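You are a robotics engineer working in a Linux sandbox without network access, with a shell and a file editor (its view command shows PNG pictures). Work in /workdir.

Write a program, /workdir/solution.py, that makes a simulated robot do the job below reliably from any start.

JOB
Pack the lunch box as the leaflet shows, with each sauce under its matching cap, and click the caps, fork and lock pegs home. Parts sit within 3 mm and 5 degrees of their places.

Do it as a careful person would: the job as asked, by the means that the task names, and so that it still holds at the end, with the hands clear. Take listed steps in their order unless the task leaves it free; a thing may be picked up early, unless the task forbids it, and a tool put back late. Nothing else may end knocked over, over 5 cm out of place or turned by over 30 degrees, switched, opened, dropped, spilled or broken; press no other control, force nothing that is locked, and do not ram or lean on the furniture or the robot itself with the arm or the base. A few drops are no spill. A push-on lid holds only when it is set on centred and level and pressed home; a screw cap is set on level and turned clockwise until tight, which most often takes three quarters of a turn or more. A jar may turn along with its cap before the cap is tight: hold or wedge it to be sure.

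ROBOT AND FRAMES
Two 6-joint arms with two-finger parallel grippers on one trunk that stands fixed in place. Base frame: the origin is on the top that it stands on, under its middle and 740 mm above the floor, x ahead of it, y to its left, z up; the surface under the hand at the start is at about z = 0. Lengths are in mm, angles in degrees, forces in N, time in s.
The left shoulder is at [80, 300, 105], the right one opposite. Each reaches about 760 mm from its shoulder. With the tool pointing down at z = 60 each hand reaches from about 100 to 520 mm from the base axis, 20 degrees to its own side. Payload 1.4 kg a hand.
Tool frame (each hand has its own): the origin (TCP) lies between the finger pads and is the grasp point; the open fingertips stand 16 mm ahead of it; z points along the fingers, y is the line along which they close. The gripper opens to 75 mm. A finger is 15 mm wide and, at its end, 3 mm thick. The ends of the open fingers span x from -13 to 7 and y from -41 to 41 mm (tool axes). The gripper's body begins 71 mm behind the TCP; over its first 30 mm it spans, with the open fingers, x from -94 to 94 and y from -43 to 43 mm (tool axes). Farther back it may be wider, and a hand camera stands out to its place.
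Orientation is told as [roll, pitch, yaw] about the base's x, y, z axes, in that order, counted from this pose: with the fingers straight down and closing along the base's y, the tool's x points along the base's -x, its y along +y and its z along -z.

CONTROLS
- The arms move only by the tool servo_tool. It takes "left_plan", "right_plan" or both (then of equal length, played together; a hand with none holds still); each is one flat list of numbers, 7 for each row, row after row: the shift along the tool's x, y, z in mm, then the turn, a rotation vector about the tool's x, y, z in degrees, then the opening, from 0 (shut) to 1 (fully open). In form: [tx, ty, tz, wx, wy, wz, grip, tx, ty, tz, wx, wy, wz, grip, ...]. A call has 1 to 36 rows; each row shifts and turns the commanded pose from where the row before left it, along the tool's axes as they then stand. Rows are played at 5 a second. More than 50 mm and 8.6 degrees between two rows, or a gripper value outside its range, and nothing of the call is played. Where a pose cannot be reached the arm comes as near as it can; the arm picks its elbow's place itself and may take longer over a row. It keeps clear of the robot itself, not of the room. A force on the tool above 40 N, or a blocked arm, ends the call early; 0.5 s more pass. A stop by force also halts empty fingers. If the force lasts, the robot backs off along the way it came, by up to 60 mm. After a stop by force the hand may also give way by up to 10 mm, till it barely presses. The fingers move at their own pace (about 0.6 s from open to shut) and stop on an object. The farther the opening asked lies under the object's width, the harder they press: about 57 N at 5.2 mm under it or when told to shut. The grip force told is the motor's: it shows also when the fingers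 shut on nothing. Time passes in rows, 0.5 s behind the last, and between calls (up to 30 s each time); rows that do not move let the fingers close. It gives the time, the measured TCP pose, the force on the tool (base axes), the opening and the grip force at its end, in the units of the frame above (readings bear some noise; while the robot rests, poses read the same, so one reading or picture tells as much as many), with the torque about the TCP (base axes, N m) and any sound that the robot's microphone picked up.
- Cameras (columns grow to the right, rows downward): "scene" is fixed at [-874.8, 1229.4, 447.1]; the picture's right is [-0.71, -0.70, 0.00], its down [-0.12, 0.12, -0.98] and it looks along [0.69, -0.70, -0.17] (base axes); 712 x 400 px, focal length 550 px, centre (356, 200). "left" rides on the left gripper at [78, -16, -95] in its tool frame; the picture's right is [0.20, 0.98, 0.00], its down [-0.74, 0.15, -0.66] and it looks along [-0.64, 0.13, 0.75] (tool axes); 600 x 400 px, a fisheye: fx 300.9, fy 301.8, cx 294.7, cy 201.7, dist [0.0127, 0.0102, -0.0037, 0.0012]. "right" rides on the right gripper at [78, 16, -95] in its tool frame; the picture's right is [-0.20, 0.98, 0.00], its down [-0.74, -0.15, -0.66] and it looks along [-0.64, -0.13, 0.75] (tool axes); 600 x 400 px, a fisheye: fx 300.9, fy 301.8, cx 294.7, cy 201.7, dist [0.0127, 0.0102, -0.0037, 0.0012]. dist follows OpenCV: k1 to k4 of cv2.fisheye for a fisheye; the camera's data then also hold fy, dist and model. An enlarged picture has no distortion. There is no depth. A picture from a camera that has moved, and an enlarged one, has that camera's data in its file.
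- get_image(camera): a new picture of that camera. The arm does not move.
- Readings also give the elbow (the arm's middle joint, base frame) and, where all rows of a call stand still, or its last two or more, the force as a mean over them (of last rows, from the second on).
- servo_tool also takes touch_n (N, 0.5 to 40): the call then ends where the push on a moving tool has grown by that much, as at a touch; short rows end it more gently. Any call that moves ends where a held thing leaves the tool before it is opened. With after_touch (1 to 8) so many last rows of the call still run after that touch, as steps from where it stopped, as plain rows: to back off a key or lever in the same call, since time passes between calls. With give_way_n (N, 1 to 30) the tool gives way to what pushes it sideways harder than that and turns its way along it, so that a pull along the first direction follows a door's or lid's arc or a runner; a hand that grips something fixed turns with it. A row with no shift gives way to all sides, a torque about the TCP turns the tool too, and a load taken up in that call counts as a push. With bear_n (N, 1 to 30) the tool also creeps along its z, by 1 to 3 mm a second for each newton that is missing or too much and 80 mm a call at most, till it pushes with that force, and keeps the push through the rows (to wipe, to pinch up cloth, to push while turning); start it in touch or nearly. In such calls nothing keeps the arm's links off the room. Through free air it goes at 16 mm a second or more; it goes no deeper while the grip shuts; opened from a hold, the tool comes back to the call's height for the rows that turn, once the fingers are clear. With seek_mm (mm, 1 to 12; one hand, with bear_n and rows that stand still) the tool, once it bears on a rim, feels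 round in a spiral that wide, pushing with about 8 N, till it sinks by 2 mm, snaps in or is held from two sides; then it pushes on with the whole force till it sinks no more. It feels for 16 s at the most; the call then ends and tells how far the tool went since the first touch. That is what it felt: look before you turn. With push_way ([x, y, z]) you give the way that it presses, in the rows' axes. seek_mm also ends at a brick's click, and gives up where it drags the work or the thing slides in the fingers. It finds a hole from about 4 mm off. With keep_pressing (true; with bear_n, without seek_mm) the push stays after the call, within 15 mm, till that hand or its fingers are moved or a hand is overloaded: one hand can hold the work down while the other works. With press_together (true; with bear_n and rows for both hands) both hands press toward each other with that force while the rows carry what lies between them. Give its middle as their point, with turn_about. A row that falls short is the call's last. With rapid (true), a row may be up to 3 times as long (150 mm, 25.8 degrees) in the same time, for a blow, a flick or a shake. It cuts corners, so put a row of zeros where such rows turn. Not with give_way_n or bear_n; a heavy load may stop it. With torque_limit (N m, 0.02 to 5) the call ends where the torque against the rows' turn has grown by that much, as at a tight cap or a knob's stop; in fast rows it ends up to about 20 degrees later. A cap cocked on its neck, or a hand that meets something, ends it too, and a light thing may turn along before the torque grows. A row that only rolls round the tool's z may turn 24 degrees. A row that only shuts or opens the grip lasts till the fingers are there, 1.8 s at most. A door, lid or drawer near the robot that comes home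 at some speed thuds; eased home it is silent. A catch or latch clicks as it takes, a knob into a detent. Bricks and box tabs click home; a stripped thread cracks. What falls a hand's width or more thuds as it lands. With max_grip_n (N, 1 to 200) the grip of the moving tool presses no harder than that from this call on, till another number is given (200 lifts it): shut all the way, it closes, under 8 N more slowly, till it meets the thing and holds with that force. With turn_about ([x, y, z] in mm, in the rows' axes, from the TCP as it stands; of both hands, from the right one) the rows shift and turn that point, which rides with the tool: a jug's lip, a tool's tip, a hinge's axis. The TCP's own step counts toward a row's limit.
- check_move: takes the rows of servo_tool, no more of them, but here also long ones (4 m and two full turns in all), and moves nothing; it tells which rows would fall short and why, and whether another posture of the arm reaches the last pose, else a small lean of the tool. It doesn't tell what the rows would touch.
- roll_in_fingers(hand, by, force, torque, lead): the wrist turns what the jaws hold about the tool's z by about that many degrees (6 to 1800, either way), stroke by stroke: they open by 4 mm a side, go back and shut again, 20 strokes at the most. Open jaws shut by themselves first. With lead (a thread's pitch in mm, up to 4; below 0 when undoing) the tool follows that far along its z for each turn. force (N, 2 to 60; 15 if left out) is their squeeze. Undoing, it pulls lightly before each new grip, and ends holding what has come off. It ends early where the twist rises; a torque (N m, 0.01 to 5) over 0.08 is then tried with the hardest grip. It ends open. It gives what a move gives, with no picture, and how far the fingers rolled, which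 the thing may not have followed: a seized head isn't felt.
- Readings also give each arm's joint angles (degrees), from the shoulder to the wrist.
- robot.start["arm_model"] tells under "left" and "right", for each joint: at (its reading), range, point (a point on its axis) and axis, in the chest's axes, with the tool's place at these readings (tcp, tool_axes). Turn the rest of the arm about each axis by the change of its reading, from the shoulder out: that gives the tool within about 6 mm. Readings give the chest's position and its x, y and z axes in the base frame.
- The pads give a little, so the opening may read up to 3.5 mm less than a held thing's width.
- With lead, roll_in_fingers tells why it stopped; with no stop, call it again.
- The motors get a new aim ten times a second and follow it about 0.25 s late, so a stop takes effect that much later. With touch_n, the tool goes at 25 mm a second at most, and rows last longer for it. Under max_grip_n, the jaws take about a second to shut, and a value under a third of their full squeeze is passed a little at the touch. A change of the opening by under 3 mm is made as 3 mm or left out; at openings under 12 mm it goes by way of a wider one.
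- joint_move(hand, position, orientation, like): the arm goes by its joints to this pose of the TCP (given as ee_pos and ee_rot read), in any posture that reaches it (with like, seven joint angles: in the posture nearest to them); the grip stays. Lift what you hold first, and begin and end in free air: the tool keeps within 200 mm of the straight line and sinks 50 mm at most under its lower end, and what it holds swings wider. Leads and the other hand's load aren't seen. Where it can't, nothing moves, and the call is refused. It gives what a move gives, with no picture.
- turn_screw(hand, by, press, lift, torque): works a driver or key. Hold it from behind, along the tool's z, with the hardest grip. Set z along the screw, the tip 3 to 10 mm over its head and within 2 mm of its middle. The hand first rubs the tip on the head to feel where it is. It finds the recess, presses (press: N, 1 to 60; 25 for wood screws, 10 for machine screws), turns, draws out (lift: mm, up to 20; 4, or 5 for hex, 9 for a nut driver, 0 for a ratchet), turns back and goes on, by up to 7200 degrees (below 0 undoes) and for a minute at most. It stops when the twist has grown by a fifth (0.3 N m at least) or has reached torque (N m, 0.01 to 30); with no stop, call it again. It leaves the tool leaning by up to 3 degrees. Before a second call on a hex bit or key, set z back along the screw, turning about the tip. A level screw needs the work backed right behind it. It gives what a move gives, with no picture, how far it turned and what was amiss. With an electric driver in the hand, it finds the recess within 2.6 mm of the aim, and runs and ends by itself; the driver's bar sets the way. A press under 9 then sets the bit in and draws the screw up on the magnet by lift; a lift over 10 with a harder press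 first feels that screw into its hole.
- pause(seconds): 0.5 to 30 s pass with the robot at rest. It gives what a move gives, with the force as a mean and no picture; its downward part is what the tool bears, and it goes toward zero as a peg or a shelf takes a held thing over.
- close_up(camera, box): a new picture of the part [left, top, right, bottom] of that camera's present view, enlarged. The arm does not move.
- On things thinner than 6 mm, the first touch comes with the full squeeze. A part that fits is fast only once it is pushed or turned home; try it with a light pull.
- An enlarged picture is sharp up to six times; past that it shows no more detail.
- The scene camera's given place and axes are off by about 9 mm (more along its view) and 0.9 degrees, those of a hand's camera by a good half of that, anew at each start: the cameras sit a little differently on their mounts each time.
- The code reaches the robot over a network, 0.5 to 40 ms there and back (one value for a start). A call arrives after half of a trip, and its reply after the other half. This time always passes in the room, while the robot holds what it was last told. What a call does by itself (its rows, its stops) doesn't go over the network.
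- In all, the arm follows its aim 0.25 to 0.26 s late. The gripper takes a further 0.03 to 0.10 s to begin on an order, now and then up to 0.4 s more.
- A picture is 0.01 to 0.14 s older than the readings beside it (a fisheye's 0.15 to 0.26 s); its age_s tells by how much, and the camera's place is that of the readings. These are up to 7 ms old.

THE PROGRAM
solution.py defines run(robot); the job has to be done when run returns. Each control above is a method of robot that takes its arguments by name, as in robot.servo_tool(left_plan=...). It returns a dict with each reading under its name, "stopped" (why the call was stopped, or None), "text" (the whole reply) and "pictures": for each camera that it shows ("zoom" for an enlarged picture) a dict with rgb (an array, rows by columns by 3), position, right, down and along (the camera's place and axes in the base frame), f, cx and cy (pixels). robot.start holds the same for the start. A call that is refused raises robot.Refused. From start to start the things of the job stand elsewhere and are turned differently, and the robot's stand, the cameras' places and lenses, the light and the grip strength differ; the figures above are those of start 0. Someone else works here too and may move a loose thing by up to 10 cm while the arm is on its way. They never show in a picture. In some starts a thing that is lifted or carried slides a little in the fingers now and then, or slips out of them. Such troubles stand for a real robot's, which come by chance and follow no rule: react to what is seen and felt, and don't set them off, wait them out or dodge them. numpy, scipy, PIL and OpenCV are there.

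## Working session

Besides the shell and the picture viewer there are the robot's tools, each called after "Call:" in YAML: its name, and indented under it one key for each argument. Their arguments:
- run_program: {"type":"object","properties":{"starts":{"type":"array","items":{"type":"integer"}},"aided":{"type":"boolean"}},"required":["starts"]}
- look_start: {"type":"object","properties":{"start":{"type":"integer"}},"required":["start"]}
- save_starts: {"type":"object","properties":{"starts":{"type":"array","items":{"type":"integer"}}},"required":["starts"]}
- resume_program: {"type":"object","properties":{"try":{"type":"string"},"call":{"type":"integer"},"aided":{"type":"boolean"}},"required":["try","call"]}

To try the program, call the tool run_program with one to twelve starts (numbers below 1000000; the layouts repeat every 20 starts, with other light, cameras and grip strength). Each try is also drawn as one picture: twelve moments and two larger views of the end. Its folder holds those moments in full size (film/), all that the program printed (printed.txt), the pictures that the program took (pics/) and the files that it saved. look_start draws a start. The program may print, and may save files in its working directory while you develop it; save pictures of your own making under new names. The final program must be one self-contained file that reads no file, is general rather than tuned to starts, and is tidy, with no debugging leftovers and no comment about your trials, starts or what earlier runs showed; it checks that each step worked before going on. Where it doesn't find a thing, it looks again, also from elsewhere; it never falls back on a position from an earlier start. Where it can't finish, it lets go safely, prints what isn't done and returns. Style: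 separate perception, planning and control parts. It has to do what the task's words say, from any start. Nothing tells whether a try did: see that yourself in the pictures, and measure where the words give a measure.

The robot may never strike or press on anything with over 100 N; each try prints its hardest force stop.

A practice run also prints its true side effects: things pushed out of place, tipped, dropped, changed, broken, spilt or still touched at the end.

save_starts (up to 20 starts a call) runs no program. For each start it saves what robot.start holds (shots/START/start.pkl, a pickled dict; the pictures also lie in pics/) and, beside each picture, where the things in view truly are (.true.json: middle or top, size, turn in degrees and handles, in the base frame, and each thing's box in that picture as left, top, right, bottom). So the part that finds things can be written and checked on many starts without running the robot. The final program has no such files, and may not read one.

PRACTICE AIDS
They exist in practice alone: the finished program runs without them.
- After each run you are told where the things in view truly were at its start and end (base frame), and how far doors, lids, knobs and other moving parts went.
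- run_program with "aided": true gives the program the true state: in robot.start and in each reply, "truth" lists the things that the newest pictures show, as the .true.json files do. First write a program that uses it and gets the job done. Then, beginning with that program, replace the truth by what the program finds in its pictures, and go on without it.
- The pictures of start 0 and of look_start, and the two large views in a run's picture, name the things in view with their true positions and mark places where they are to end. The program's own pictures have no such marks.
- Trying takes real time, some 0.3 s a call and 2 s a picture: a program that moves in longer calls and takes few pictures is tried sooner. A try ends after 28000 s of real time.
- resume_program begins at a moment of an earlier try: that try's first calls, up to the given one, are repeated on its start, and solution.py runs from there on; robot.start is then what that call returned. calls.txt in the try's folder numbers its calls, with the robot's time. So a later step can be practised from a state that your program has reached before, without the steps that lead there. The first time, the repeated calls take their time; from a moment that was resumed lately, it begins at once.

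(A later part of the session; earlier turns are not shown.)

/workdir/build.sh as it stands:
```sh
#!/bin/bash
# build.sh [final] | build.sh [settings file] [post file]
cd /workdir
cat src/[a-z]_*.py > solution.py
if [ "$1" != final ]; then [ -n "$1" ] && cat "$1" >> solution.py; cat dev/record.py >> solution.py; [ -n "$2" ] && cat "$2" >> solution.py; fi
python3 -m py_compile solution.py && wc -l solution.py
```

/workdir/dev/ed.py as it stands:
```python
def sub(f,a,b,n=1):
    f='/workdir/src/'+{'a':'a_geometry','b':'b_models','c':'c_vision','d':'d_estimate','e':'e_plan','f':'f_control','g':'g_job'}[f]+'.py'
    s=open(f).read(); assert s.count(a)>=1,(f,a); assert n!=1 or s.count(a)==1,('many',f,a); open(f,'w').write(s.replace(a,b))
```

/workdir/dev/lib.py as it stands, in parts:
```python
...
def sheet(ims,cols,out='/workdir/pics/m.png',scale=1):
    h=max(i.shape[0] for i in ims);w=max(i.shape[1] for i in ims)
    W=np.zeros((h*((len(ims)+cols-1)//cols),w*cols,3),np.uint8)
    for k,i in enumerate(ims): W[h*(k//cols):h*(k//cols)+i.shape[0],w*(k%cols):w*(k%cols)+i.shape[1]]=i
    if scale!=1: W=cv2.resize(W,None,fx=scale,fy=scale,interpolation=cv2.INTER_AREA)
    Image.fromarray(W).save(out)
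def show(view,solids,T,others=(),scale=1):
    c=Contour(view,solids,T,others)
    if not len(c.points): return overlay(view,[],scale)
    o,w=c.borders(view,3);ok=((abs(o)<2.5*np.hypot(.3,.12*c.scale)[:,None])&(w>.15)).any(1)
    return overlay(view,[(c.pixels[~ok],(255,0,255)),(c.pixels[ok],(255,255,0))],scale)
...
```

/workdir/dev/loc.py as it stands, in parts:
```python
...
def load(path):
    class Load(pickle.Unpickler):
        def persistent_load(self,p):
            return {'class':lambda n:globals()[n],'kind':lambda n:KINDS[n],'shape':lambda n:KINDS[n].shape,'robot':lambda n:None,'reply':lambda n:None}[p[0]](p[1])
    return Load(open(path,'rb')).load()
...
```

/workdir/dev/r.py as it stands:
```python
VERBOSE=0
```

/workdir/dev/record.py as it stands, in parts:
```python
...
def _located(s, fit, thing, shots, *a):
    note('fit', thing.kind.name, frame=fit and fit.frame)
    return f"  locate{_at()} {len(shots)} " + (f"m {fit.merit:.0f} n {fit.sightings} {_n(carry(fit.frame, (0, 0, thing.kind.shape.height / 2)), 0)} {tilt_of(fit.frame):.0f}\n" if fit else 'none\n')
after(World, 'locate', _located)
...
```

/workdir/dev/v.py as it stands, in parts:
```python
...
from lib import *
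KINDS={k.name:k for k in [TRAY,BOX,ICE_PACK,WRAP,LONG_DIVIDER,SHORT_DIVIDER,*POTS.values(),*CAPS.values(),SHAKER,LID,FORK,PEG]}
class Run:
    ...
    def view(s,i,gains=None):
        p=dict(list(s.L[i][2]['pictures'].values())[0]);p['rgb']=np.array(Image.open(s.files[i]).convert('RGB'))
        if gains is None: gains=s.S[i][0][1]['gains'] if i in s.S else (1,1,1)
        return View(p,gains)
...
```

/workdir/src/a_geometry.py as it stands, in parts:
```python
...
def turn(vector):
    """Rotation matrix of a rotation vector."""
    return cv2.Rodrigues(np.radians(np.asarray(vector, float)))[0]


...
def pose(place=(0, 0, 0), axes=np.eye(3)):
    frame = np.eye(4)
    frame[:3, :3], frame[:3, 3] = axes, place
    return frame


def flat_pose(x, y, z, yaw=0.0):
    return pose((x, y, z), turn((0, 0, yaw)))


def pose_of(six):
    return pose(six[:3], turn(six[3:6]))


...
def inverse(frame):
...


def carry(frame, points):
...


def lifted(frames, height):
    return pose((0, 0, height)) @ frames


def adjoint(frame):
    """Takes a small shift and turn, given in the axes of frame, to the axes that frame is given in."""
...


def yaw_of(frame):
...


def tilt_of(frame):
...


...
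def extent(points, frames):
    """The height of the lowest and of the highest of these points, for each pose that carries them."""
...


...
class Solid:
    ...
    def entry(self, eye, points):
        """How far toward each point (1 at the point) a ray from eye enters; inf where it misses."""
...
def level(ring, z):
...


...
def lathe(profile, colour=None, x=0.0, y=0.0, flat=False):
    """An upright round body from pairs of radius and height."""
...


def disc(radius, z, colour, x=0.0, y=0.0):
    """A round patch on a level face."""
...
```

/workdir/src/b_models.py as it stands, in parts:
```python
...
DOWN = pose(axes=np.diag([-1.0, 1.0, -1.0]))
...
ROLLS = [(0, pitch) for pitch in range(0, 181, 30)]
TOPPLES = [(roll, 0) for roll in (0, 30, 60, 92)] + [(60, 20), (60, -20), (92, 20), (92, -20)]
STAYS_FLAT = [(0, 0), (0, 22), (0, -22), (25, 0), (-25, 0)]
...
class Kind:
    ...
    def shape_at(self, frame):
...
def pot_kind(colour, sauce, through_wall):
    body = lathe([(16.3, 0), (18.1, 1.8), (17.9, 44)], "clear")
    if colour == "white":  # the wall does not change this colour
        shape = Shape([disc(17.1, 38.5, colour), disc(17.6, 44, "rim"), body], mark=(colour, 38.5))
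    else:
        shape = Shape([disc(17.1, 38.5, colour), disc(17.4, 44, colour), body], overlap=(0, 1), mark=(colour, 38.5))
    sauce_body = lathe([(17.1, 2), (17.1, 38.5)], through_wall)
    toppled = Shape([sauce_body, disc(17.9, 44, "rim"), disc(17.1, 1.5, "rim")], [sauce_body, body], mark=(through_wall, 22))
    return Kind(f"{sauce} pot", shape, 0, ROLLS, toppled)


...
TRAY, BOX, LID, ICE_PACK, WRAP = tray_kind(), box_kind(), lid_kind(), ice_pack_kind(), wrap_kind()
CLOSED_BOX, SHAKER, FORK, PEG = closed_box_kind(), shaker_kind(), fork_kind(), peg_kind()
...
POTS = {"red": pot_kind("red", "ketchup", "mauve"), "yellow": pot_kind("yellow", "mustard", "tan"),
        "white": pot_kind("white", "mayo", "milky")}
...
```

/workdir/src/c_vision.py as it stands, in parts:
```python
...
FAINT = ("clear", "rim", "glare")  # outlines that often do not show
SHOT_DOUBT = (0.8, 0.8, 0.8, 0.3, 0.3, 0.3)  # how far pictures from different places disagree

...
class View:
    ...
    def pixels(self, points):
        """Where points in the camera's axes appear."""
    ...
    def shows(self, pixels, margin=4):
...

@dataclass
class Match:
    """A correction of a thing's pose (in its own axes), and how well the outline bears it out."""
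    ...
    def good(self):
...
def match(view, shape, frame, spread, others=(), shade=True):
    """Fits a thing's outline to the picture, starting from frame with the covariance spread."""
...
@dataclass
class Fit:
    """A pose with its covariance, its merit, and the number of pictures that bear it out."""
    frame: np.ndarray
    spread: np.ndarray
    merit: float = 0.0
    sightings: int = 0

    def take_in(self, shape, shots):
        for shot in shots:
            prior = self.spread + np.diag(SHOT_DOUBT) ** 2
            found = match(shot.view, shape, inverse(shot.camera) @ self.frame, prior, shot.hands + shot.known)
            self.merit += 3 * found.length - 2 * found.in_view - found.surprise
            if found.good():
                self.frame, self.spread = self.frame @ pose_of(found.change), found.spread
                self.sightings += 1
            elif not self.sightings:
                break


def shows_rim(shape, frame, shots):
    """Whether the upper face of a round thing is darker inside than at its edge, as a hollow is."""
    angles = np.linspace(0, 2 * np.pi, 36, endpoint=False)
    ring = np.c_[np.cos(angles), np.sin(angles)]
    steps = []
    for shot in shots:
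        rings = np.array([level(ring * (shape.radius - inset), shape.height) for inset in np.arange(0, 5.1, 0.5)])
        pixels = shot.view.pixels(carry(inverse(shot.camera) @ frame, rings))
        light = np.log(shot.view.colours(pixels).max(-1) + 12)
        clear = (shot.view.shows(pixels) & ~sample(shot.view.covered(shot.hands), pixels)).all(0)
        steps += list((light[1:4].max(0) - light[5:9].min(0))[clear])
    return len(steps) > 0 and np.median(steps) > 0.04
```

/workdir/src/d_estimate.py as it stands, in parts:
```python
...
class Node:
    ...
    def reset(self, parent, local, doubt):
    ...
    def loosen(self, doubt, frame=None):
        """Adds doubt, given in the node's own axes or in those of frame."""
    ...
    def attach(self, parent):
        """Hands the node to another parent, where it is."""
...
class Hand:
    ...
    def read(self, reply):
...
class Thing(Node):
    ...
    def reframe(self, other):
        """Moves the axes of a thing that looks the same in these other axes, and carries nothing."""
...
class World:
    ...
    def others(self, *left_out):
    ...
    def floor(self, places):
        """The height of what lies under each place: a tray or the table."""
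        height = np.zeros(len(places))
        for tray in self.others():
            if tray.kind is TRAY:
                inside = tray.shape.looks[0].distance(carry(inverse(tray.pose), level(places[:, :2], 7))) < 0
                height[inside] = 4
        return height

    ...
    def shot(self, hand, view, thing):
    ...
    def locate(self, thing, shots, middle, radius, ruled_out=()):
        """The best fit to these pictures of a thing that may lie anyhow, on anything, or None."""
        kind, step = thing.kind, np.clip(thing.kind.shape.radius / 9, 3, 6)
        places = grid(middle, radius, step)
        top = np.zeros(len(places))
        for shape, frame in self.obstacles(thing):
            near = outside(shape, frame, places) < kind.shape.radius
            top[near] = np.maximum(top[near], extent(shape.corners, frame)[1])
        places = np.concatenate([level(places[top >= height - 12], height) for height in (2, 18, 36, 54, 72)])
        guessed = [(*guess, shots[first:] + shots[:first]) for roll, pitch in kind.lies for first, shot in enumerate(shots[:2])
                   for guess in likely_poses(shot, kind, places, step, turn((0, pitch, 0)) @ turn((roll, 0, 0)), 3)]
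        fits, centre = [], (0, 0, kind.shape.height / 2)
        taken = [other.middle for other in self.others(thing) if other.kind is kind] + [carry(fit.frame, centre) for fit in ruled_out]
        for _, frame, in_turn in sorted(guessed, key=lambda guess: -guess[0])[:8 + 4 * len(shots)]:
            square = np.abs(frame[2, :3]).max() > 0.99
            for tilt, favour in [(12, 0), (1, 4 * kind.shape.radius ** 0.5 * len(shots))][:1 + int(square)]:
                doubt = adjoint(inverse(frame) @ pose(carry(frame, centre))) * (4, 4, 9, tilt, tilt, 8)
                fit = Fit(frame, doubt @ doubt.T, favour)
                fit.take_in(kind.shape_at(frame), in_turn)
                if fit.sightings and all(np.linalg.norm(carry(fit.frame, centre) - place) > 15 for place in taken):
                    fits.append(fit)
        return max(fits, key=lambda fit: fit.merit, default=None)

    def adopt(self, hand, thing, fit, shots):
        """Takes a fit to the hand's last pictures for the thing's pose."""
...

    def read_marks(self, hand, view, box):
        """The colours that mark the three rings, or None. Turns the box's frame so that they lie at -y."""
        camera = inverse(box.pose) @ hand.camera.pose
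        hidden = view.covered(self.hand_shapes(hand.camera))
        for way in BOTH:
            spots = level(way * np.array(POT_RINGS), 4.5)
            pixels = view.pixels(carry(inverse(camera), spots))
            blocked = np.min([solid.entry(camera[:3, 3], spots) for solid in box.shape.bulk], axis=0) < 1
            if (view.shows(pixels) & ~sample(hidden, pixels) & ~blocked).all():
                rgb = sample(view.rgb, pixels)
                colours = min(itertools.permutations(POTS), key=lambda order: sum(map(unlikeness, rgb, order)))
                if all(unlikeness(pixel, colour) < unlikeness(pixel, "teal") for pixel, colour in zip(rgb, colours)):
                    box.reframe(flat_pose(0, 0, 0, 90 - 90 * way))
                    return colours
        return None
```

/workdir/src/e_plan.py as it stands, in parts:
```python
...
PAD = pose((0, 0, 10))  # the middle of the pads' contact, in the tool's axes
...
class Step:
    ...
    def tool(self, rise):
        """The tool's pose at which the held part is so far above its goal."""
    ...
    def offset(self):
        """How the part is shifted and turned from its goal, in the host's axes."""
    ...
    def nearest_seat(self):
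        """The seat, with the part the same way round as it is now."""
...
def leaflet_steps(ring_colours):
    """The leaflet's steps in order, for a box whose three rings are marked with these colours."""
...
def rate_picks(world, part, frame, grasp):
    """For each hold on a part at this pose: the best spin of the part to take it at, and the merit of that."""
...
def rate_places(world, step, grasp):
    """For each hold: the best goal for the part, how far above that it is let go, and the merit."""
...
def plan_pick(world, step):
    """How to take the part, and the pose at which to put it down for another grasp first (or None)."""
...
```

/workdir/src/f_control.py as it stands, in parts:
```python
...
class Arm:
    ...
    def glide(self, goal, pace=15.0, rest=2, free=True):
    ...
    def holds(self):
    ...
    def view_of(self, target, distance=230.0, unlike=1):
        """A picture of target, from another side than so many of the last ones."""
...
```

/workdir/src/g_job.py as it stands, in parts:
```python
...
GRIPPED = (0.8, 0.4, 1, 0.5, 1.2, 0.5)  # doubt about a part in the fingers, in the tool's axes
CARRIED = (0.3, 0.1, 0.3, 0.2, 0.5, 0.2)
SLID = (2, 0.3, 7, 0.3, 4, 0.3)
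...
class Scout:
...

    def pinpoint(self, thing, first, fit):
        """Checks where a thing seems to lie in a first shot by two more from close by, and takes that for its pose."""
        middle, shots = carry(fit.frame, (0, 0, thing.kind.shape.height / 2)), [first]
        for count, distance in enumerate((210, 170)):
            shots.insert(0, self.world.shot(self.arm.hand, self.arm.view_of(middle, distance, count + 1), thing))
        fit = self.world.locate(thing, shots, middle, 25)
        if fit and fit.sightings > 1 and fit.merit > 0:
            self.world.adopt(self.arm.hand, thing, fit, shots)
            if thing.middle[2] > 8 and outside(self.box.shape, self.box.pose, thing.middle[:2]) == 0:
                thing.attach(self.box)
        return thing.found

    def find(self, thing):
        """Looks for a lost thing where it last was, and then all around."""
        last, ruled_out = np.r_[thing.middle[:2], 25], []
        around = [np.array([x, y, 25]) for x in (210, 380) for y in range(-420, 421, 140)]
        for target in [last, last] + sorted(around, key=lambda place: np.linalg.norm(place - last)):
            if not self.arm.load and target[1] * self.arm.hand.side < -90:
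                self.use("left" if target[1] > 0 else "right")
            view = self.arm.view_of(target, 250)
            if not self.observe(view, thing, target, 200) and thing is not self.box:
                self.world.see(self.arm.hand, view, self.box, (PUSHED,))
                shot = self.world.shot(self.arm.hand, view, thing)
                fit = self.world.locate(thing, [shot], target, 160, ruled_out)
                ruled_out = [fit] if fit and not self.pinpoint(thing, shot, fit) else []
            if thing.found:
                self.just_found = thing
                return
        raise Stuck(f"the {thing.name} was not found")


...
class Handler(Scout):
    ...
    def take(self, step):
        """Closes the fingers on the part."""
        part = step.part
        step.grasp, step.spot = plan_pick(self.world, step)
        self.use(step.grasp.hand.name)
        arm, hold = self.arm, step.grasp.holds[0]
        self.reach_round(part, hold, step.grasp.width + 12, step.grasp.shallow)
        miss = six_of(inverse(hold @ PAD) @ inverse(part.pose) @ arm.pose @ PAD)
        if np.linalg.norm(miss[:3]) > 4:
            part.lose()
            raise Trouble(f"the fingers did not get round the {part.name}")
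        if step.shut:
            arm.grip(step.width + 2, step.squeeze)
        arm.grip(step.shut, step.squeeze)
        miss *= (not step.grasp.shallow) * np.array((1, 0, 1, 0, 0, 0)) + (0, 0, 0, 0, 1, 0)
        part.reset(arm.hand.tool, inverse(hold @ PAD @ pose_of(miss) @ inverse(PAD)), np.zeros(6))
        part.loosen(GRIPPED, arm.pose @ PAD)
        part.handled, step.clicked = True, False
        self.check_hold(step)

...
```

```bash
cd /workdir; python3 - <<'E'
import sys; sys.path.insert(0,'/workdir/dev')
from ed import sub
sub('f','''    def settle(self''','''    def sink(self, goal, free_above=np.inf):
        """Lowers the tool in short moves to goal, or until something stops it. Higher than free_above it meets nothing."""
        height = self.pose[2, 3] - goal[2, 3]
        for rise in np.linspace(height, 0, int(abs(height) / 9) + 2)[1:]:
            self.glide(lifted(goal, rise), 5, 1, free=rise > free_above)
            if self.pose[2, 3] - goal[2, 3] - rise > 4:
                break

    def settle(self''')
sub('g','''        """Lowers the held part in short moves to so far above its goal, or until something stops it."""
        now = step.offset()[2]
        for aim in np.linspace(now, rise, int(abs(now - rise) / 9) + 2)[1:]:
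            self.arm.glide(step.tool(aim), 5, 1, free=aim > step.guide + 1)
            if step.offset()[2] - aim > 4:
                break
''','''        self.arm.sink(step.tool(rise), step.guide + 1 - rise)
''')
sub('g','''            self.arm.glide(step.host.pose @ step.nearest_seat() @ hold, 4, 1, free=False)
''','''            arm.sink(step.host.pose @ step.nearest_seat() @ hold)
''')
E
sed -i 's/\[TRAY,BOX,ICE/[TRAY,BOX,CLOSED_BOX,ICE/' dev/v.py
cat > dev/pl.py <<'E'
"""offline planner test on the old drop experiment"""
from v import *
from loc import load
def lean(t): return f"yaw {yaw_of(t @ DOWN):.0f} lean {np.degrees(np.arcsin(-t[2, 0])):.0f} roll {np.degrees(np.arcsin(t[2, 1])):.0f}"
R=Run('024_start2');sel=sys.argv[1:];S=[(i,a[1],k) for i,a,k in R.N if a[0]=='shot']
for g in range(0,len(S),3):
    grp=S[g:g+3];name=grp[0][1]
    if sel and not any(s in name for s in sel): continue
    shots=[]
    for i,_,k in grp:
        P=load(f'{R.dir}/shot{i}.pkl');w=P.world;w.holders=[];th=[t for t in w.things if t.name==name and not t.found][-1]
        for t in w.things: t.handled=False
        hand=w.hands[k['hand']];shots.insert(0,w.shot(hand,R.view(i,k['gains']),th))
    tr=min(grp[-1][2]['truth'],key=lambda t:np.linalg.norm(np.array(t['centre'][:2])-th.pose[:2,3]))
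    t0=time.time();f=w.locate(th,shots,np.array(tr['centre']),25);w.adopt(hand,th,f,shots);th.handled=True
    print(name,f'{time.time()-t0:.1f}s m {f.merit:.0f} n {f.sightings}',(th.middle-tr['centre']).round(),f"{tilt_of(th.pose):.0f}/{tr['tilt']}")
    colours=[c for s in P.steps for c in POTS if s.kind is POTS[c]];steps=leaflet_steps(colours)
    for o,n in zip(P.steps,steps): n.part=o.part;n.host=P.box if n.onto is CLOSED_BOX else o.host
    step=[s for s in steps if s.part is th][0]
    if step.onto in POTS.values(): hs=[s for s in steps if s.part is step.host][0];step.host.reset(P.box,hs.seat,np.zeros(6));step.host.found=True
    for n in range(5):
        t0=time.time()
        try: gr,spot=plan_pick(w,step)
        except Stuck as e: print('   ',e);break
        m=rate_picks(w,th,th.pose,gr)[1][0]
        print(f'    {time.time()-t0:.1f}s {gr.hand.name} m {m:.1f} {lean(th.pose@gr.holds[0])}',end=' ')
        if spot is None:
            go,ri,me=rate_places(w,step,gr);print('-> seat',ri,me,lean(step.host.pose@go[0]@gr.holds[0]));break
        print('->',spot[:3,3].round(),f'{tilt_of(spot):.0f}',lean(spot@gr.holds[0]),f'm {rate_picks(w,th,spot,gr)[1][0]:.1f}');th.reset(None,spot,np.zeros(6))
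        if not th.kind.period: th.reframe(flat_pose(0, 0, 0, np.degrees(np.arctan2(th.pose[2, 1], th.pose[2, 0]))))
E
cd dev; OMP_NUM_THREADS=1 python3 pl.py 2>&1 | tail -70
```

```text
lock peg 3.6s m 149 n 3 [-1.  2. -0.] 0/0
    0.1s left m 1.4 yaw -90 lean -0 roll 0 -> seat [0.] [1.44] yaw -106 lean -0 roll -0
lock peg 2.9s m 149 n 3 [-0.  2. -0.] 0/1
    0.0s left m 1.4 yaw -90 lean 12 roll 0 -> seat [0.] [1.44] yaw -76 lean 12 roll -0
shaker 3.0s m 427 n 3 [-0.  2. -1.] 90/90
    4.9s left m 1.0 yaw -25 lean 20 roll -0 -> [384. 150.  10.] 90 yaw -90 lean 20 roll 0 m 1.1
    5.1s right m 1.0 yaw 90 lean 50 roll -0 -> [202. 130.   0.] 0 yaw 180 lean -40 roll 0 m 1.4
    0.1s left m 1.3 yaw -165 lean -6 roll 0 -> seat [0.] [1.15] yaw -166 lean -6 roll -0
ketchup pot 3.6s m 181 n 3 [-3.  4.  2.] 89/90
    4.9s left m 1.4 yaw -89 lean 1 roll 0 -> [384. 142.  18.] 90 yaw -90 lean -0 roll 0 m 1.4
    4.7s right m 1.4 yaw 90 lean 50 roll -0 -> [410. -78.   0.] 0 yaw -75 lean -40 roll 0 m 1.4
    0.5s right m 1.2 yaw 30 lean 12 roll 0 -> seat [0.] [1.07] yaw 44 lean 12 roll 0
mustard pot 4.5s m 150 n 3 [-0.  3.  0.] 0/0
    0.0s left m 1.4 yaw -81 lean 12 roll -0 -> seat [0.] [1.44] yaw -46 lean 12 roll -0
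mayo pot 4.6s m 359 n 3 [-5.  2.  5.] 90/90
    4.8s left m 1.4 yaw -27 lean 20 roll 0 -> [203. 157.  18.] 90 yaw -135 lean 20 roll 0 m 1.4
    4.9s right m 1.4 yaw 45 lean 45 roll -0 -> [410.  26.   0.] 0 yaw -75 lean -45 roll 0 m 1.4
    0.0s left m 1.4 yaw -75 lean 18 roll 0 -> seat [0.] [1.44] yaw -61 lean 18 roll -0
short divider 13.8s m 666 n 3 [-2.  3.  3.] 70/68
    0.1s left m 0.4 yaw -175 lean -30 roll -0 -> seat [0.] [0.69] yaw -136 lean 41 roll -0
long divider 8.5s m 814 n 3 [-3.  2.  4.] 94/94
    1.6s left m 0.6 yaw -50 lean -4 roll 2 -> [320. 243.  10.] 90 yaw 75 lean -0 roll -0 m 1.4
    1.5s left m 1.4 yaw -105 lean -0 roll 0 -> [338.  84.   6.] 90 yaw 45 lean -0 roll 0 m 1.4
    1.6s left m 1.4 yaw 45 lean -0 roll 0 -> [338.  84.   6.] 90 yaw 45 lean -0 roll 0 m 1.4
    1.5s left m 1.4 yaw 45 lean -0 roll 0 -> [338.  84.   6.] 90 yaw 45 lean -0 roll 0 m 1.4
    1.5s left m 1.4 yaw 45 lean -0 roll 0 -> [338.  84.   6.] 90 yaw 45 lean -0 roll 0 m 1.4
wrap 3.7s m 920 n 3 [-1.  3.  0.] 23/40
    0.0s left m 0.8 yaw 45 lean -10 roll -23 -> seat [0.] [1.24] yaw 45 lean -7 roll 7
ice pack 7.0s m 651 n 3 [-1.  3. -2.] 8/9
    0.0s left m 0.8 yaw -116 lean -8 roll 2 -> seat [0.] [0.77] yaw 44 lean -0 roll 7
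red cap 3.9s m 180 n 3 [1. 1. 1.] 17/180
    3.9s right m 0.0 yaw 149 lean 17 roll -0 -> seat [0.] [1.44] yaw 44 lean -0 roll -0
yellow cap 2.7s m 327 n 3 [-1.  2. -1.] 25/26
    0.1s right m 0.6 yaw -75 lean 19 roll 0 -> seat [0.] [1.44] yaw 134 lean -6 roll 0
white cap 2.5s m 410 n 3 [-1.  2.  1.] 179/180
    3.9s right m 0.8 yaw 12 lean 50 roll -0 -> [166. 130.  20.] 90 yaw -180 lean -40 roll 0 m 1.4
    3.6s left m 1.4 yaw 0 lean 20 roll -0 -> [353.  87.  20.] 90 yaw -60 lean 20 roll 0 m 1.4
    3.5s right m 1.4 yaw -60 lean -40 roll 0 -> [384. 260.   4.] 0 yaw 75 lean 50 roll 0 m 0.6
    0.2s left m 0.9 yaw -60 lean -0 roll 0 -> seat [0.] [1.44] yaw -166 lean 0 roll 0
fork 3.8s m 61 n 3 [-1.  2.  2.] 3/180
    0.0s right m 1.4 yaw -29 lean 15 roll 2 -> seat [0.] [1.44] yaw 44 lean 12 roll -0
```

```bash
cd /workdir; python3 - <<'E'
import sys; sys.path.insert(0,'/workdir/dev')
from ed import sub
sub('e','''    return 0.85 * np.minimum(one, other) + 0.075 * (one + other)''','''    return np.minimum(one, other) + 0.075 * (np.maximum(one, other) - BEST)''')
sub('e','UNFIT = -9.0','UNFIT, BEST = -9.0, 1.44  # the range of merits')
sub('e','picks[:] = picks.clip(1.4)','picks[:] = BEST')
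E
cat > dev/loc3.py <<'E'
from v import *
from loc import load
R=Run('024_start2');sel=sys.argv[1:];S=[(i,a[1],k) for i,a,k in R.N if a[0]=='shot'];ims=[]
for g in range(0,len(S),3):
    grp=S[g:g+3];name=grp[0][1]
    if sel and not any(s in name for s in sel): continue
    shots=[]
    for i,_,k in grp:
        P=load(f'{R.dir}/shot{i}.pkl');w=P.world;w.holders=[];th=[t for t in w.things if t.name==name and not t.found][-1]
        hand=w.hands[k['hand']];shots.insert(0,w.shot(hand,R.view(i,k['gains']),th))
    tr=min(grp[-1][2]['truth'],key=lambda t:np.linalg.norm(np.array(t['centre'][:2])-th.pose[:2,3]))
    t0=time.time();f=w.locate(th,shots,np.array(tr['centre']),25);w.adopt(hand,th,f,shots)
    print(name,f'{time.time()-t0:.1f}s m {f.merit:.0f} n {f.sightings}',(th.middle-tr['centre']).round(),f"{tilt_of(th.pose):.0f}/{tr['tilt']}")
    for s in shots:
        T=inverse(s.camera)@f.frame;sh=th.kind.shape_at(f.frame);im=show(s.view,sh,T,s.hands+s.known,3)
        c=(3*s.view.pixels(carry(T,(0,0,sh.height/2)))).astype(int)+600;h=160 if sh.radius<45 else 400
        ims.append(cv2.resize(np.pad(im,((600,600),(600,600),(0,0)))[c[1]-h:c[1]+h,c[0]-h:c[0]+h],(300,300),interpolation=cv2.INTER_AREA))
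sheet(ims,3)
E
cd dev; OMP_NUM_THREADS=1 python3 loc3.py ketchup mayo red
```

```text
ketchup pot 3.6s m 181 n 3 [-3.  4.  2.] 89/90
mayo pot 4.5s m 359 n 3 [-5.  2.  5.] 90/90
red cap 3.4s m 180 n 3 [1. 1. 1.] 17/180
```

View /workdir/pics/m.png

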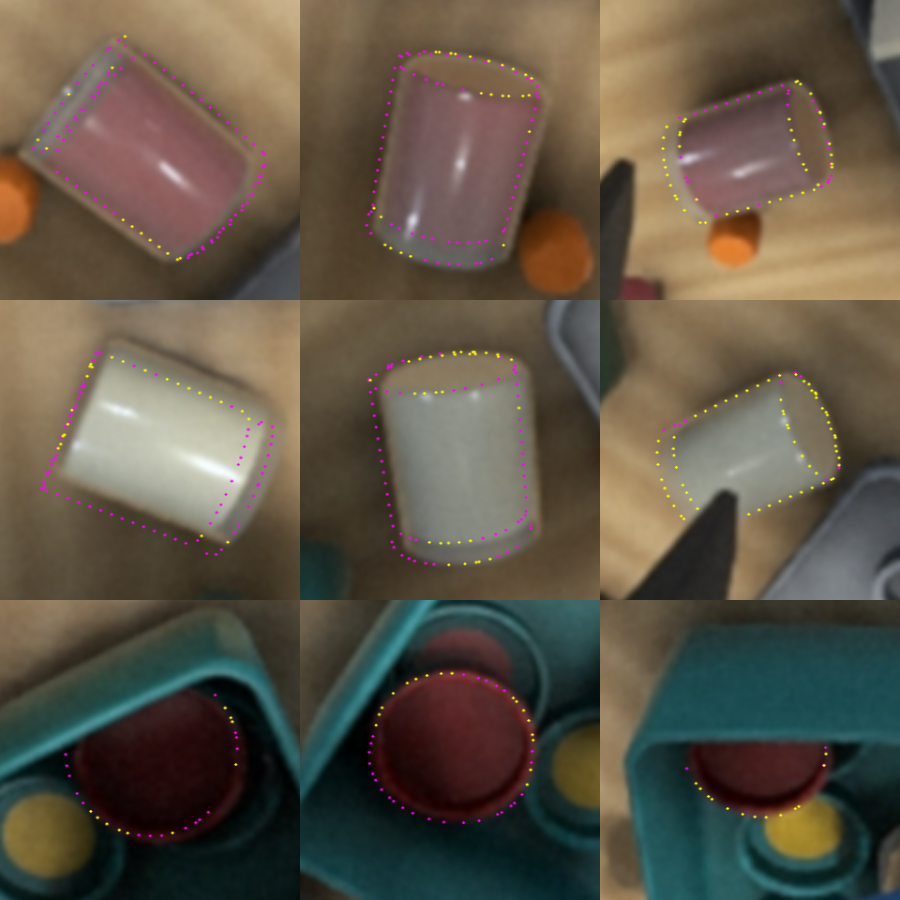

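```bash
cd /workdir/dev; cat > /tmp/q.py <<'E'
import sys; sys.path.insert(0,'/workdir/dev')
from v import *
from loc import load
R=Run('024_start2');S=[(i,a[1],k) for i,a,k in R.N if a[0]=='shot']
for g in range(0,len(S),3):
    grp=S[g:g+3];name=grp[0][1]
    if not any(s in name for s in ('ketch','mayo','red','shaker')): continue
    for i,_,k in grp:
        P=load(f'{R.dir}/shot{i}.pkl');tb=[t for t in R.L[i][2]['truth'] if t['name']=='lunch box']
        print(name,i,[(t['centre'],t['yaw']) for t in k['truth']],'box',P.box.pose[:3,3].round(1),round(yaw_of(P.box.pose),1),tb and (tb[0]['centre'],tb[0]['yaw']),R.L[i-1][2]['time_s'])
E
OMP_NUM_THREADS=1 python3 /tmp/q.py
```

```text
shaker 68 [([409.0, 36.0, 11.0], -115.0)] box [211.4 -20.6  -0. ] 44.2 ([212.0, -23.0, 33.0], 44.0) 274.6
shaker 70 [([409.0, 36.0, 11.0], -115.0)] box [211.4 -20.6  -0. ] 44.2 ([212.0, -23.0, 33.0], 44.0) 280.6
shaker 73 [([409.0, 36.0, 11.0], -115.0)] box [211.4 -20.6  -0. ] 44.2 ([212.0, -23.0, 33.0], 44.0) 290.0
ketchup pot 93 [([331.0, 128.0, 18.0], -179.0)] box [211.3 -20.6  -0. ] 44.2 ([212.0, -23.0, 33.0], 44.0) 333.9
ketchup pot 95 [([331.0, 128.0, 18.0], -179.0)] box [211.3 -20.5  -0. ] 44.2 ([212.0, -23.0, 33.0], 44.0) 339.5
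ketchup pot 97 [([331.0, 128.0, 18.0], -179.0)] box [211.3 -20.5  -0. ] 44.2 ([212.0, -23.0, 33.0], 44.0) 346.0
mayo pot 135 [([216.0, 139.0, 18.0], -117.0)] box [211.  -20.6  -0.1] 44.2 ([212.0, -23.0, 33.0], 44.0) 438.2
mayo pot 137 [([216.0, 139.0, 18.0], -117.0)] box [211.  -20.5  -0.1] 44.2 ([212.0, -23.0, 33.0], 44.0) 444.3
mayo pot 139 [([216.0, 139.0, 18.0], -117.0)] box [211.  -20.5  -0.1] 44.2 ([212.0, -23.0, 33.0], 44.0) 448.3
red cap 229 [([200.0, -101.0, 20.0], 117.0)] box [210.7 -20.9  -0.5] 44.1 ([212.0, -23.0, 33.0], 44.0) 652.8
red cap 231 [([200.0, -101.0, 20.0], 117.0)] box [210.4 -20.8  -0.5] 44.1 ([212.0, -23.0, 33.0], 44.0) 657.5
red cap 233 [([200.0, -101.0, 20.0], 117.0)] box [210.5 -20.8  -0.5] 44.1 ([212.0, -23.0, 33.0], 44.0) 663.8
```

```bash
cd /workdir; python3 - <<'E'
import sys; sys.path.insert(0,'/workdir/dev')
from ed import sub
s=open('src/c_vision.py').read()
a=s.index('@dataclass\nclass Fit:')
s=s[:a]+'''class Fit:
    """A pose fitted to several shots in turn, from a guess with a doubt (in level axes about the thing's middle)."""

    def __init__(self, kind, frame, doubt, shots, favour=0.0):
        self.kind, self.frame, self.shots, self.merit, self.sightings = kind, frame, shots, favour, []
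        shape, root = kind.shape_at(frame), adjoint(inverse(frame) @ pose(self.middle))
        self.spread, between = (root * doubt) @ (root * doubt).T, (root * SHOT_DOUBT) @ (root * SHOT_DOUBT).T
        for shot in shots:
            found = match(shot.view, shape, inverse(shot.camera) @ self.frame, self.spread + between, shot.hands + shot.known)
            self.merit += 3 * found.length - 2 * found.in_view - found.surprise
            if found.good():
                self.frame, self.spread = self.frame @ pose_of(found.change), found.spread
                self.sightings.append((shot, self.frame))
            elif not self.sightings:
                break
        self.spread = self.spread + between

    @property
    def middle(self):
        return carry(self.frame, (0, 0, self.kind.shape.height / 2))

    def shows_rim(self):
        """Whether the upper face of a round thing is darker inside than at its edge, as a hollow is."""
        shape, angles, steps = self.kind.shape, np.linspace(0, 2 * np.pi, 36, endpoint=False), []
        ring = np.c_[np.cos(angles), np.sin(angles)]
        rings = np.array([level(ring * (shape.radius - inset), shape.height) for inset in np.arange(0, 5.1, 0.5)])
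        for shot, frame in self.sightings:
            points = carry(inverse(shot.camera) @ frame, rings)
            pixels = shot.view.pixels(points)
            light = np.log(shot.view.colours(pixels).max(-1) + 12)
            clear = shot.view.shows(pixels).all(0)
            for other, there in shot.hands + shot.known:
                for solid in other.bulk:
                    clear &= solid.entry(inverse(there)[:3, 3], carry(inverse(there), points[4])) > 0.97
            steps += list((light[1:4].max(0) - light[5:9].min(0))[clear])
        return len(steps) > 0 and np.median(steps) > 0.04
'''
open('src/c_vision.py','w').write(s)
sub('c','SHOT_DOUBT = (0.8, 0.8, 0.8, 0.3, 0.3, 0.3)','SHOT_DOUBT = (1.6, 1.6, 0.5, 0.3, 0.3, 0.4)')
s=open('src/d_estimate.py').read()
a=s.index('        fits, centre = []');b=s.index('    def read_marks(')
s=s[:a]+'''        taken = [other.middle for other in [*self.others(thing), *ruled_out] if other.kind is kind]
        fits, favour = [], 4 * kind.shape.radius ** 0.5 * len(shots)  # for lying square, and again for lying on the floor
        for _, frame, in_turn in sorted(guessed, key=lambda guess: -guess[0])[:8 + 4 * len(shots)]:
            fits.append(Fit(kind, frame, (4, 4, 9, 12, 12, 8), in_turn))
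            if np.abs(frame[2, :3]).max() > 0.99:
                fits.append(Fit(kind, frame, (4, 4, 9, 1, 1, 8), in_turn, favour))
        fits = [fit for fit in fits if fit.sightings and all(np.linalg.norm(fit.middle - place) > 15 for place in taken)]
        for fit in sorted(fits, key=lambda fit: -fit.merit)[:3]:
            gap = extent(kind.shape.corners, fit.frame)[0] - self.floor(fit.middle[None])[0]
            if abs(gap) < 10:
                square = np.abs(fit.frame[2, :3]).max() > 0.997
                fits.append(Fit(kind, lifted(fit.frame, -gap), (3, 3, 0.4, 1, 1, 3), fit.shots, favour * (1 + square)))
        return max(fits, key=lambda fit: (len(fit.sightings) > 0, fit.merit), default=None)

    def adopt(self, hand, thing, fit):
        """Takes a fit to the hand's last pictures for the thing's pose."""
        kind, before = thing.kind, thing.pose
        thing.reset(hand.camera, inverse(hand.camera.pose) @ fit.frame, np.zeros(6))
        self.belief.spread[thing.slot, thing.slot] = fit.spread
        thing.attach(None)
        thing.found, on_edge = True, tilt_of(fit.frame) > 60
        if kind.hollow and (fit.frame[:3, 2] @ before[:3, 2] < 0 if on_edge else fit.shows_rim()):
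            thing.reframe(pose((0, 0, kind.shape.height), turn((180, 0, 0))))
        if not kind.period:  # a round thing gets a level y axis
            thing.reframe(flat_pose(0, 0, 0, np.degrees(np.arctan2(thing.pose[2, 1], thing.pose[2, 0]))))

'''+s[b:]
open('src/d_estimate.py','w').write(s)
sub('b','for roll in (0, 30, 60, 92)] + [(60, 20), (60, -20), (92, 20), (92, -20)]','for roll in (0, 30, 60, 94)] + [(60, 20), (60, -20), (94, 20), (94, -20)]')
sub('g','''        middle, shots = carry(fit.frame, (0, 0, thing.kind.shape.height / 2)), [first]
        for count, distance in enumerate((210, 170)):
            shots.insert(0, self.world.shot(self.arm.hand, self.arm.view_of(middle, distance, count + 1), thing))
        fit = self.world.locate(thing, shots, middle, 25)
        if fit and fit.sightings > 1 and fit.merit > 0:
            self.world.adopt(self.arm.hand, thing, fit, shots)
''','''        shots = list(fit.shots)
        for count, distance in enumerate((210, 170)):
            shots.insert(0, self.world.shot(self.arm.hand, self.arm.view_of(fit.middle, distance, count + 1), thing))
        fit = self.world.locate(thing, shots, fit.middle, 25)
        if fit and len(fit.sightings) > 1 and fit.merit > 0:
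            self.world.adopt(self.arm.hand, thing, fit)
''')
sub('g','def pinpoint(self, thing, first, fit):','def pinpoint(self, thing, fit):')
sub('g','''                shot = self.world.shot(self.arm.hand, view, thing)
                fit = self.world.locate(thing, [shot], target, 160, ruled_out)
                ruled_out = [fit] if fit and not self.pinpoint(thing, shot, fit) else []''','''                fit = self.world.locate(thing, [self.world.shot(self.arm.hand, view, thing)], target, 160, ruled_out)
                ruled_out = [fit] if fit and not self.pinpoint(thing, fit) else []''')
E
sed -i 's/w.adopt(hand,th,f,shots)/w.adopt(hand,th,f)/; s/n {f.sightings}/n {len(f.sightings)}/' dev/loc3.py dev/pl.py; sed -i 's/n {fit.sightings}/n {len(fit.sightings)}/' dev/record.py
sed -i 's/T=inverse(s.camera)@f.frame;/T=inverse(s.camera)@dict((id(a),b) for a,b in f.sightings).get(id(s),f.frame);/' dev/loc3.py
cd dev; OMP_NUM_THREADS=1 python3 loc3.py;  OMP_NUM_THREADS=1 python3 loc3.py ketchup mayo red > /dev/null
```

```text
lock peg 3.5s m 204 n 3 [-1.  3. -0.] 2/0
lock peg 3.0s m 187 n 3 [ 1.  3. -4.] 0/1
shaker 3.2s m 470 n 3 [-0.  3. -0.] 90/90
ketchup pot 4.0s m 228 n 3 [0. 2. 2.] 89/90
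mustard pot 4.4s m 166 n 2 [ 1.  3. -3.] 0/0
mayo pot 4.4s m 393 n 3 [-4.  2.  5.] 90/90
short divider 10.5s m 698 n 3 [-3.  3.  3.] 69/68
long divider 6.4s m 1062 n 3 [-1.  2.  1.] 93/94
wrap 3.6s m 1055 n 3 [-1.  3. -0.] 24/40
ice pack 5.0s m 654 n 3 [-1.  2. -1.] 8/9
red cap 3.0s m 214 n 3 [ 2.  2. -1.] 163/180
yellow cap 2.4s m 383 n 3 [-1.  2. -0.] 26/26
white cap 2.3s m 448 n 3 [-1.  2.  1.] 180/180
fork 3.1s m 164 n 2 [-1.  1.  2.] 4/180
```

View /workdir/pics/m.png

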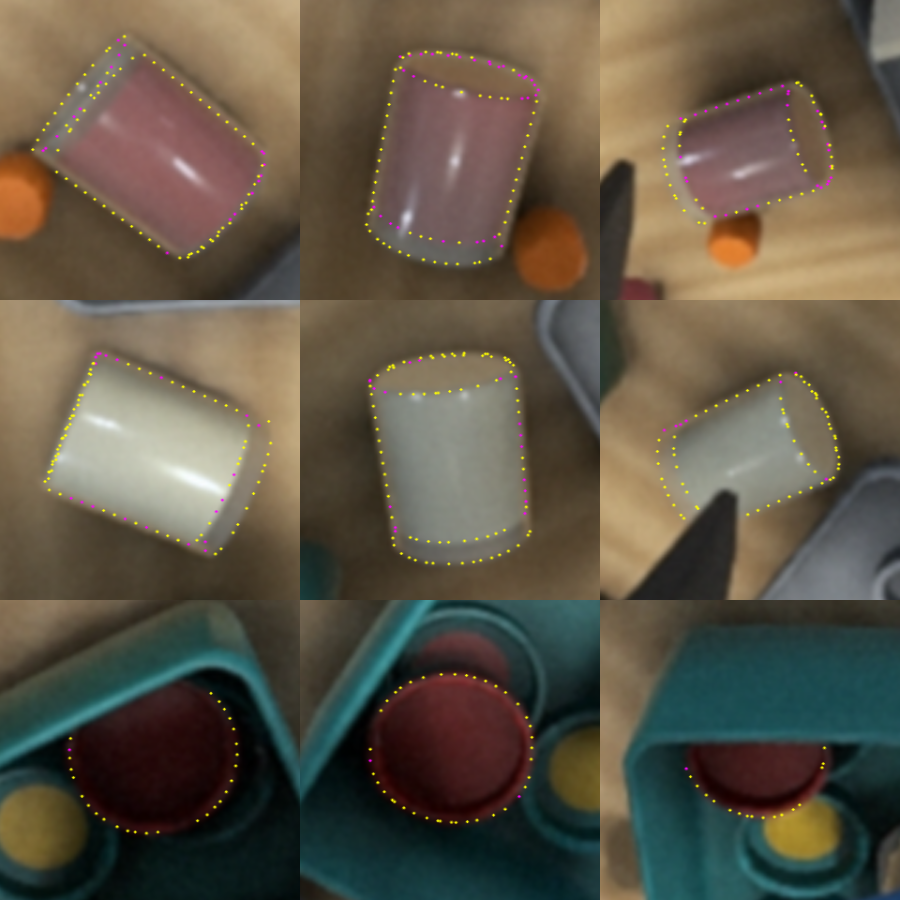

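```bash
cd /workdir; python3 - <<'E'
import sys; sys.path.insert(0,'/workdir/dev')
from ed import sub
sub('b','lathe([(17.1, 2), (17.1, 38.5)], through_wall)','lathe([(17.6, 2), (17.6, 38.5)], through_wall)')
sub('b','disc(17.1, 1.5, "rim")], [sauce_body, body]','disc(17.5, 1.5, "rim")], [sauce_body, body]')
sub('d','''        """The height of what lies under each place: a tray or the table."""''','''        """The height of what lies under each place: a tray, the box's floor or the table."""''')
sub('d','''        for tray in self.others():
            if tray.kind is TRAY:
                inside = tray.shape.looks[0].distance(carry(inverse(tray.pose), level(places[:, :2], 7))) < 0
''','''        for vessel in self.others():
            if vessel.kind in (TRAY, BOX):
                inside = vessel.shape.looks[0].distance(carry(inverse(vessel.pose), level(places[:, :2], 7))) < 0
''')
E
cat >> dev/loc3.py <<'E'
E
cd dev; sed -i 's/^R=Run(.024_start2.);sel=sys.argv\[1:\];S=\(.*\);ims=\[\]$/&\nif os.environ.get("ALL"):\n    _i=Fit.__init__\n    def init(s,k,f,d,sh,fav=0):\n        _i(s,k,f,d,sh,fav);print("  ",f"{tilt_of(f):.0f} z{f[2,3]:.0f}",d[2:4],f"m {s.merit:.0f} n {len(s.sightings)} {s.middle.round()} {tilt_of(s.frame):.0f}") if s.merit>60 else 0\n    Fit.__init__=init/' loc3.py; OMP_NUM_THREADS=1 python3 loc3.py pot peg;  ALL=1 OMP_NUM_THREADS=1 python3 loc3.py red
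```

```text
lock peg 3.2s m 204 n 3 [-1.  3. -0.] 2/0
lock peg 2.9s m 182 n 3 [-0.  3. -0.] 0/1
ketchup pot 3.4s m 198 n 3 [-1.  2.  3.] 90/90
mustard pot 4.0s m 202 n 3 [-0.  3.  0.] 1/0
mayo pot 3.8s m 463 n 3 [-4.  2.  4.] 90/90
   30 z12 (9, 12) m 119 n 3 [199. -99.  22.] 21
   30 z12 (9, 12) m 112 n 3 [198. -96.  17.] 9
   30 z12 (9, 12) m 112 n 3 [198. -96.  14.] 27
   60 z20 (9, 12) m 69 n 2 [199. -98.  17.] 61
   0 z18 (9, 12) m 198 n 3 [198. -98.  20.] 15
   0 z18 (9, 1) m 161 n 3 [198. -97.  18.] 0
   0 z2 (9, 12) m 154 n 3 [198. -98.  19.] 14
   0 z2 (9, 1) m 163 n 3 [198. -97.  17.] 1
   30 z12 (9, 12) m 147 n 3 [200. -98.  18.] 6
   30 z12 (9, 12) m 214 n 3 [202. -99.  19.] 17
   30 z12 (9, 12) m 176 n 3 [202. -96.  16.] 11
   60 z20 (9, 12) m 64 n 3 [197. -96.  18.] 30
   60 z20 (9, 12) m 69 n 2 [ 198. -100.   21.] 45
   0 z2 (9, 12) m 114 n 3 [200. -98.  18.] 6
   0 z2 (9, 1) m 176 n 3 [201. -97.  16.] 1
   17 z10 (0.4, 1) m 257 n 3 [203. -98.  17.] 15
   15 z9 (0.4, 1) m 212 n 3 [198. -97.  16.] 14
   11 z8 (0.4, 1) m 181 n 3 [203. -95.  14.] 10
red cap 3.0s m 257 n 3 [ 3.  3. -3.] 165/180
```

```bash
cd /workdir; python3 - <<'E'
import sys; sys.path.insert(0,'/workdir/dev')
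from ed import sub
sub('d','''                fits.append(Fit(kind, lifted(fit.frame, -gap), (3, 3, 0.4, 1, 1, 3), fit.shots, favour * (1 + square)))''','''                doubt = (3, 3, 0.4, 1, 1, 3) if square else (3, 3, 1.5, 4, 4, 3)
                fits.append(Fit(kind, lifted(fit.frame, -gap), doubt, fit.shots, favour * (2 if square else 0.5)))''')
sub('g','''CARRIED = (''','''PICKED_UP = (1.5, 0.4, 2.5, 1, 5, 1)  # the same after a fall
CARRIED = (''')
sub('g','part.loosen(GRIPPED, arm.pose @ PAD)','part.loosen(PICKED_UP if part.handled else GRIPPED, arm.pose @ PAD)')
E
./build.sh dev/r.py
```

```text
2311 solution.py
```

Call:
run_program:
  starts: [4]
  aided: true

```text
start 4: the program ran to its end; ended at 1096 s after 668 calls; force stops 0; side effects: none; picture: runs/026_start4/film.png
truly, at the start (base frame, mm): lunch box middle [254.0, 19.0, 33.0], turned 108.0 degrees; ice pack middle [427.0, 372.0, 12.0], turned -89.0 degrees; rolled lettuce wrap middle [357.0, 371.0, 20.0], turned -89.0 degrees; long divider middle [297.0, 358.0, 30.0], turned -89.0 degrees; short divider middle [298.0, 223.0, 30.0], turned -89.0 degrees; ketchup pot middle [242.0, 353.0, 26.0], turned -89.0 degrees; mustard pot middle [243.0, 283.0, 26.0], turned -89.0 degrees; mayo pot middle [241.0, 423.0, 26.0], turned -89.0 degrees; mini shaker middle [241.0, 213.0, 29.0], turned -89.0 degrees; lunch box lid middle [345.0, -245.0, 20.0], turned -78.0 degrees; red pot cap middle [316.0, -400.0, 10.0], turned -78.0 degrees; yellow pot cap middle [449.0, -371.0, 10.0], turned -78.0 degrees; white pot cap middle [383.0, -385.0, 10.0], turned -78.0 degrees; lunch fork middle [222.0, -263.0, 17.0], turned -78.0 degrees; lock peg middle [428.0, 225.0, 19.0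], turned -89.0 degrees; lock peg middle [363.0, 224.0, 19.0], turned -89.0 degrees
truly, at the end (base frame, mm): lunch box middle [215.0, -26.0, 33.0], turned 135.0 degrees; lunch box lid middle [215.0, -26.0, 76.0], turned 134.0 degrees; lunch fork middle [239.0, 9.0, 81.0], turned 134.0 degrees; lock peg middle [153.0, -87.0, 71.0], turned -90.0 degrees; lock peg middle [278.0, 36.0, 71.0], turned 30.0 degrees; second lunch tray middle [333.0, -286.0, 7.0], turned -78.0 degrees; first lunch tray middle [336.0, 319.0, 9.0], turned -89.0 degrees; green napkin middle [271.0, 607.0, 17.0], its own corners [[352.0, 669.0, 1.0], [296.0, 568.0, 1.0], [279.0, 461.0, 0.0], [160.0, 689.0, 1.0]], 40% lying open; lunch box leaflet middle [622.0, 113.0, 133.0], turned -90.0 degrees
missing [] box [247.8 24.9] 108@40
@115 Trying again: stopped in row 2 (left hand): the held thing left the tool; the commanded pose is now the measured one
The lunch box is packed.
```

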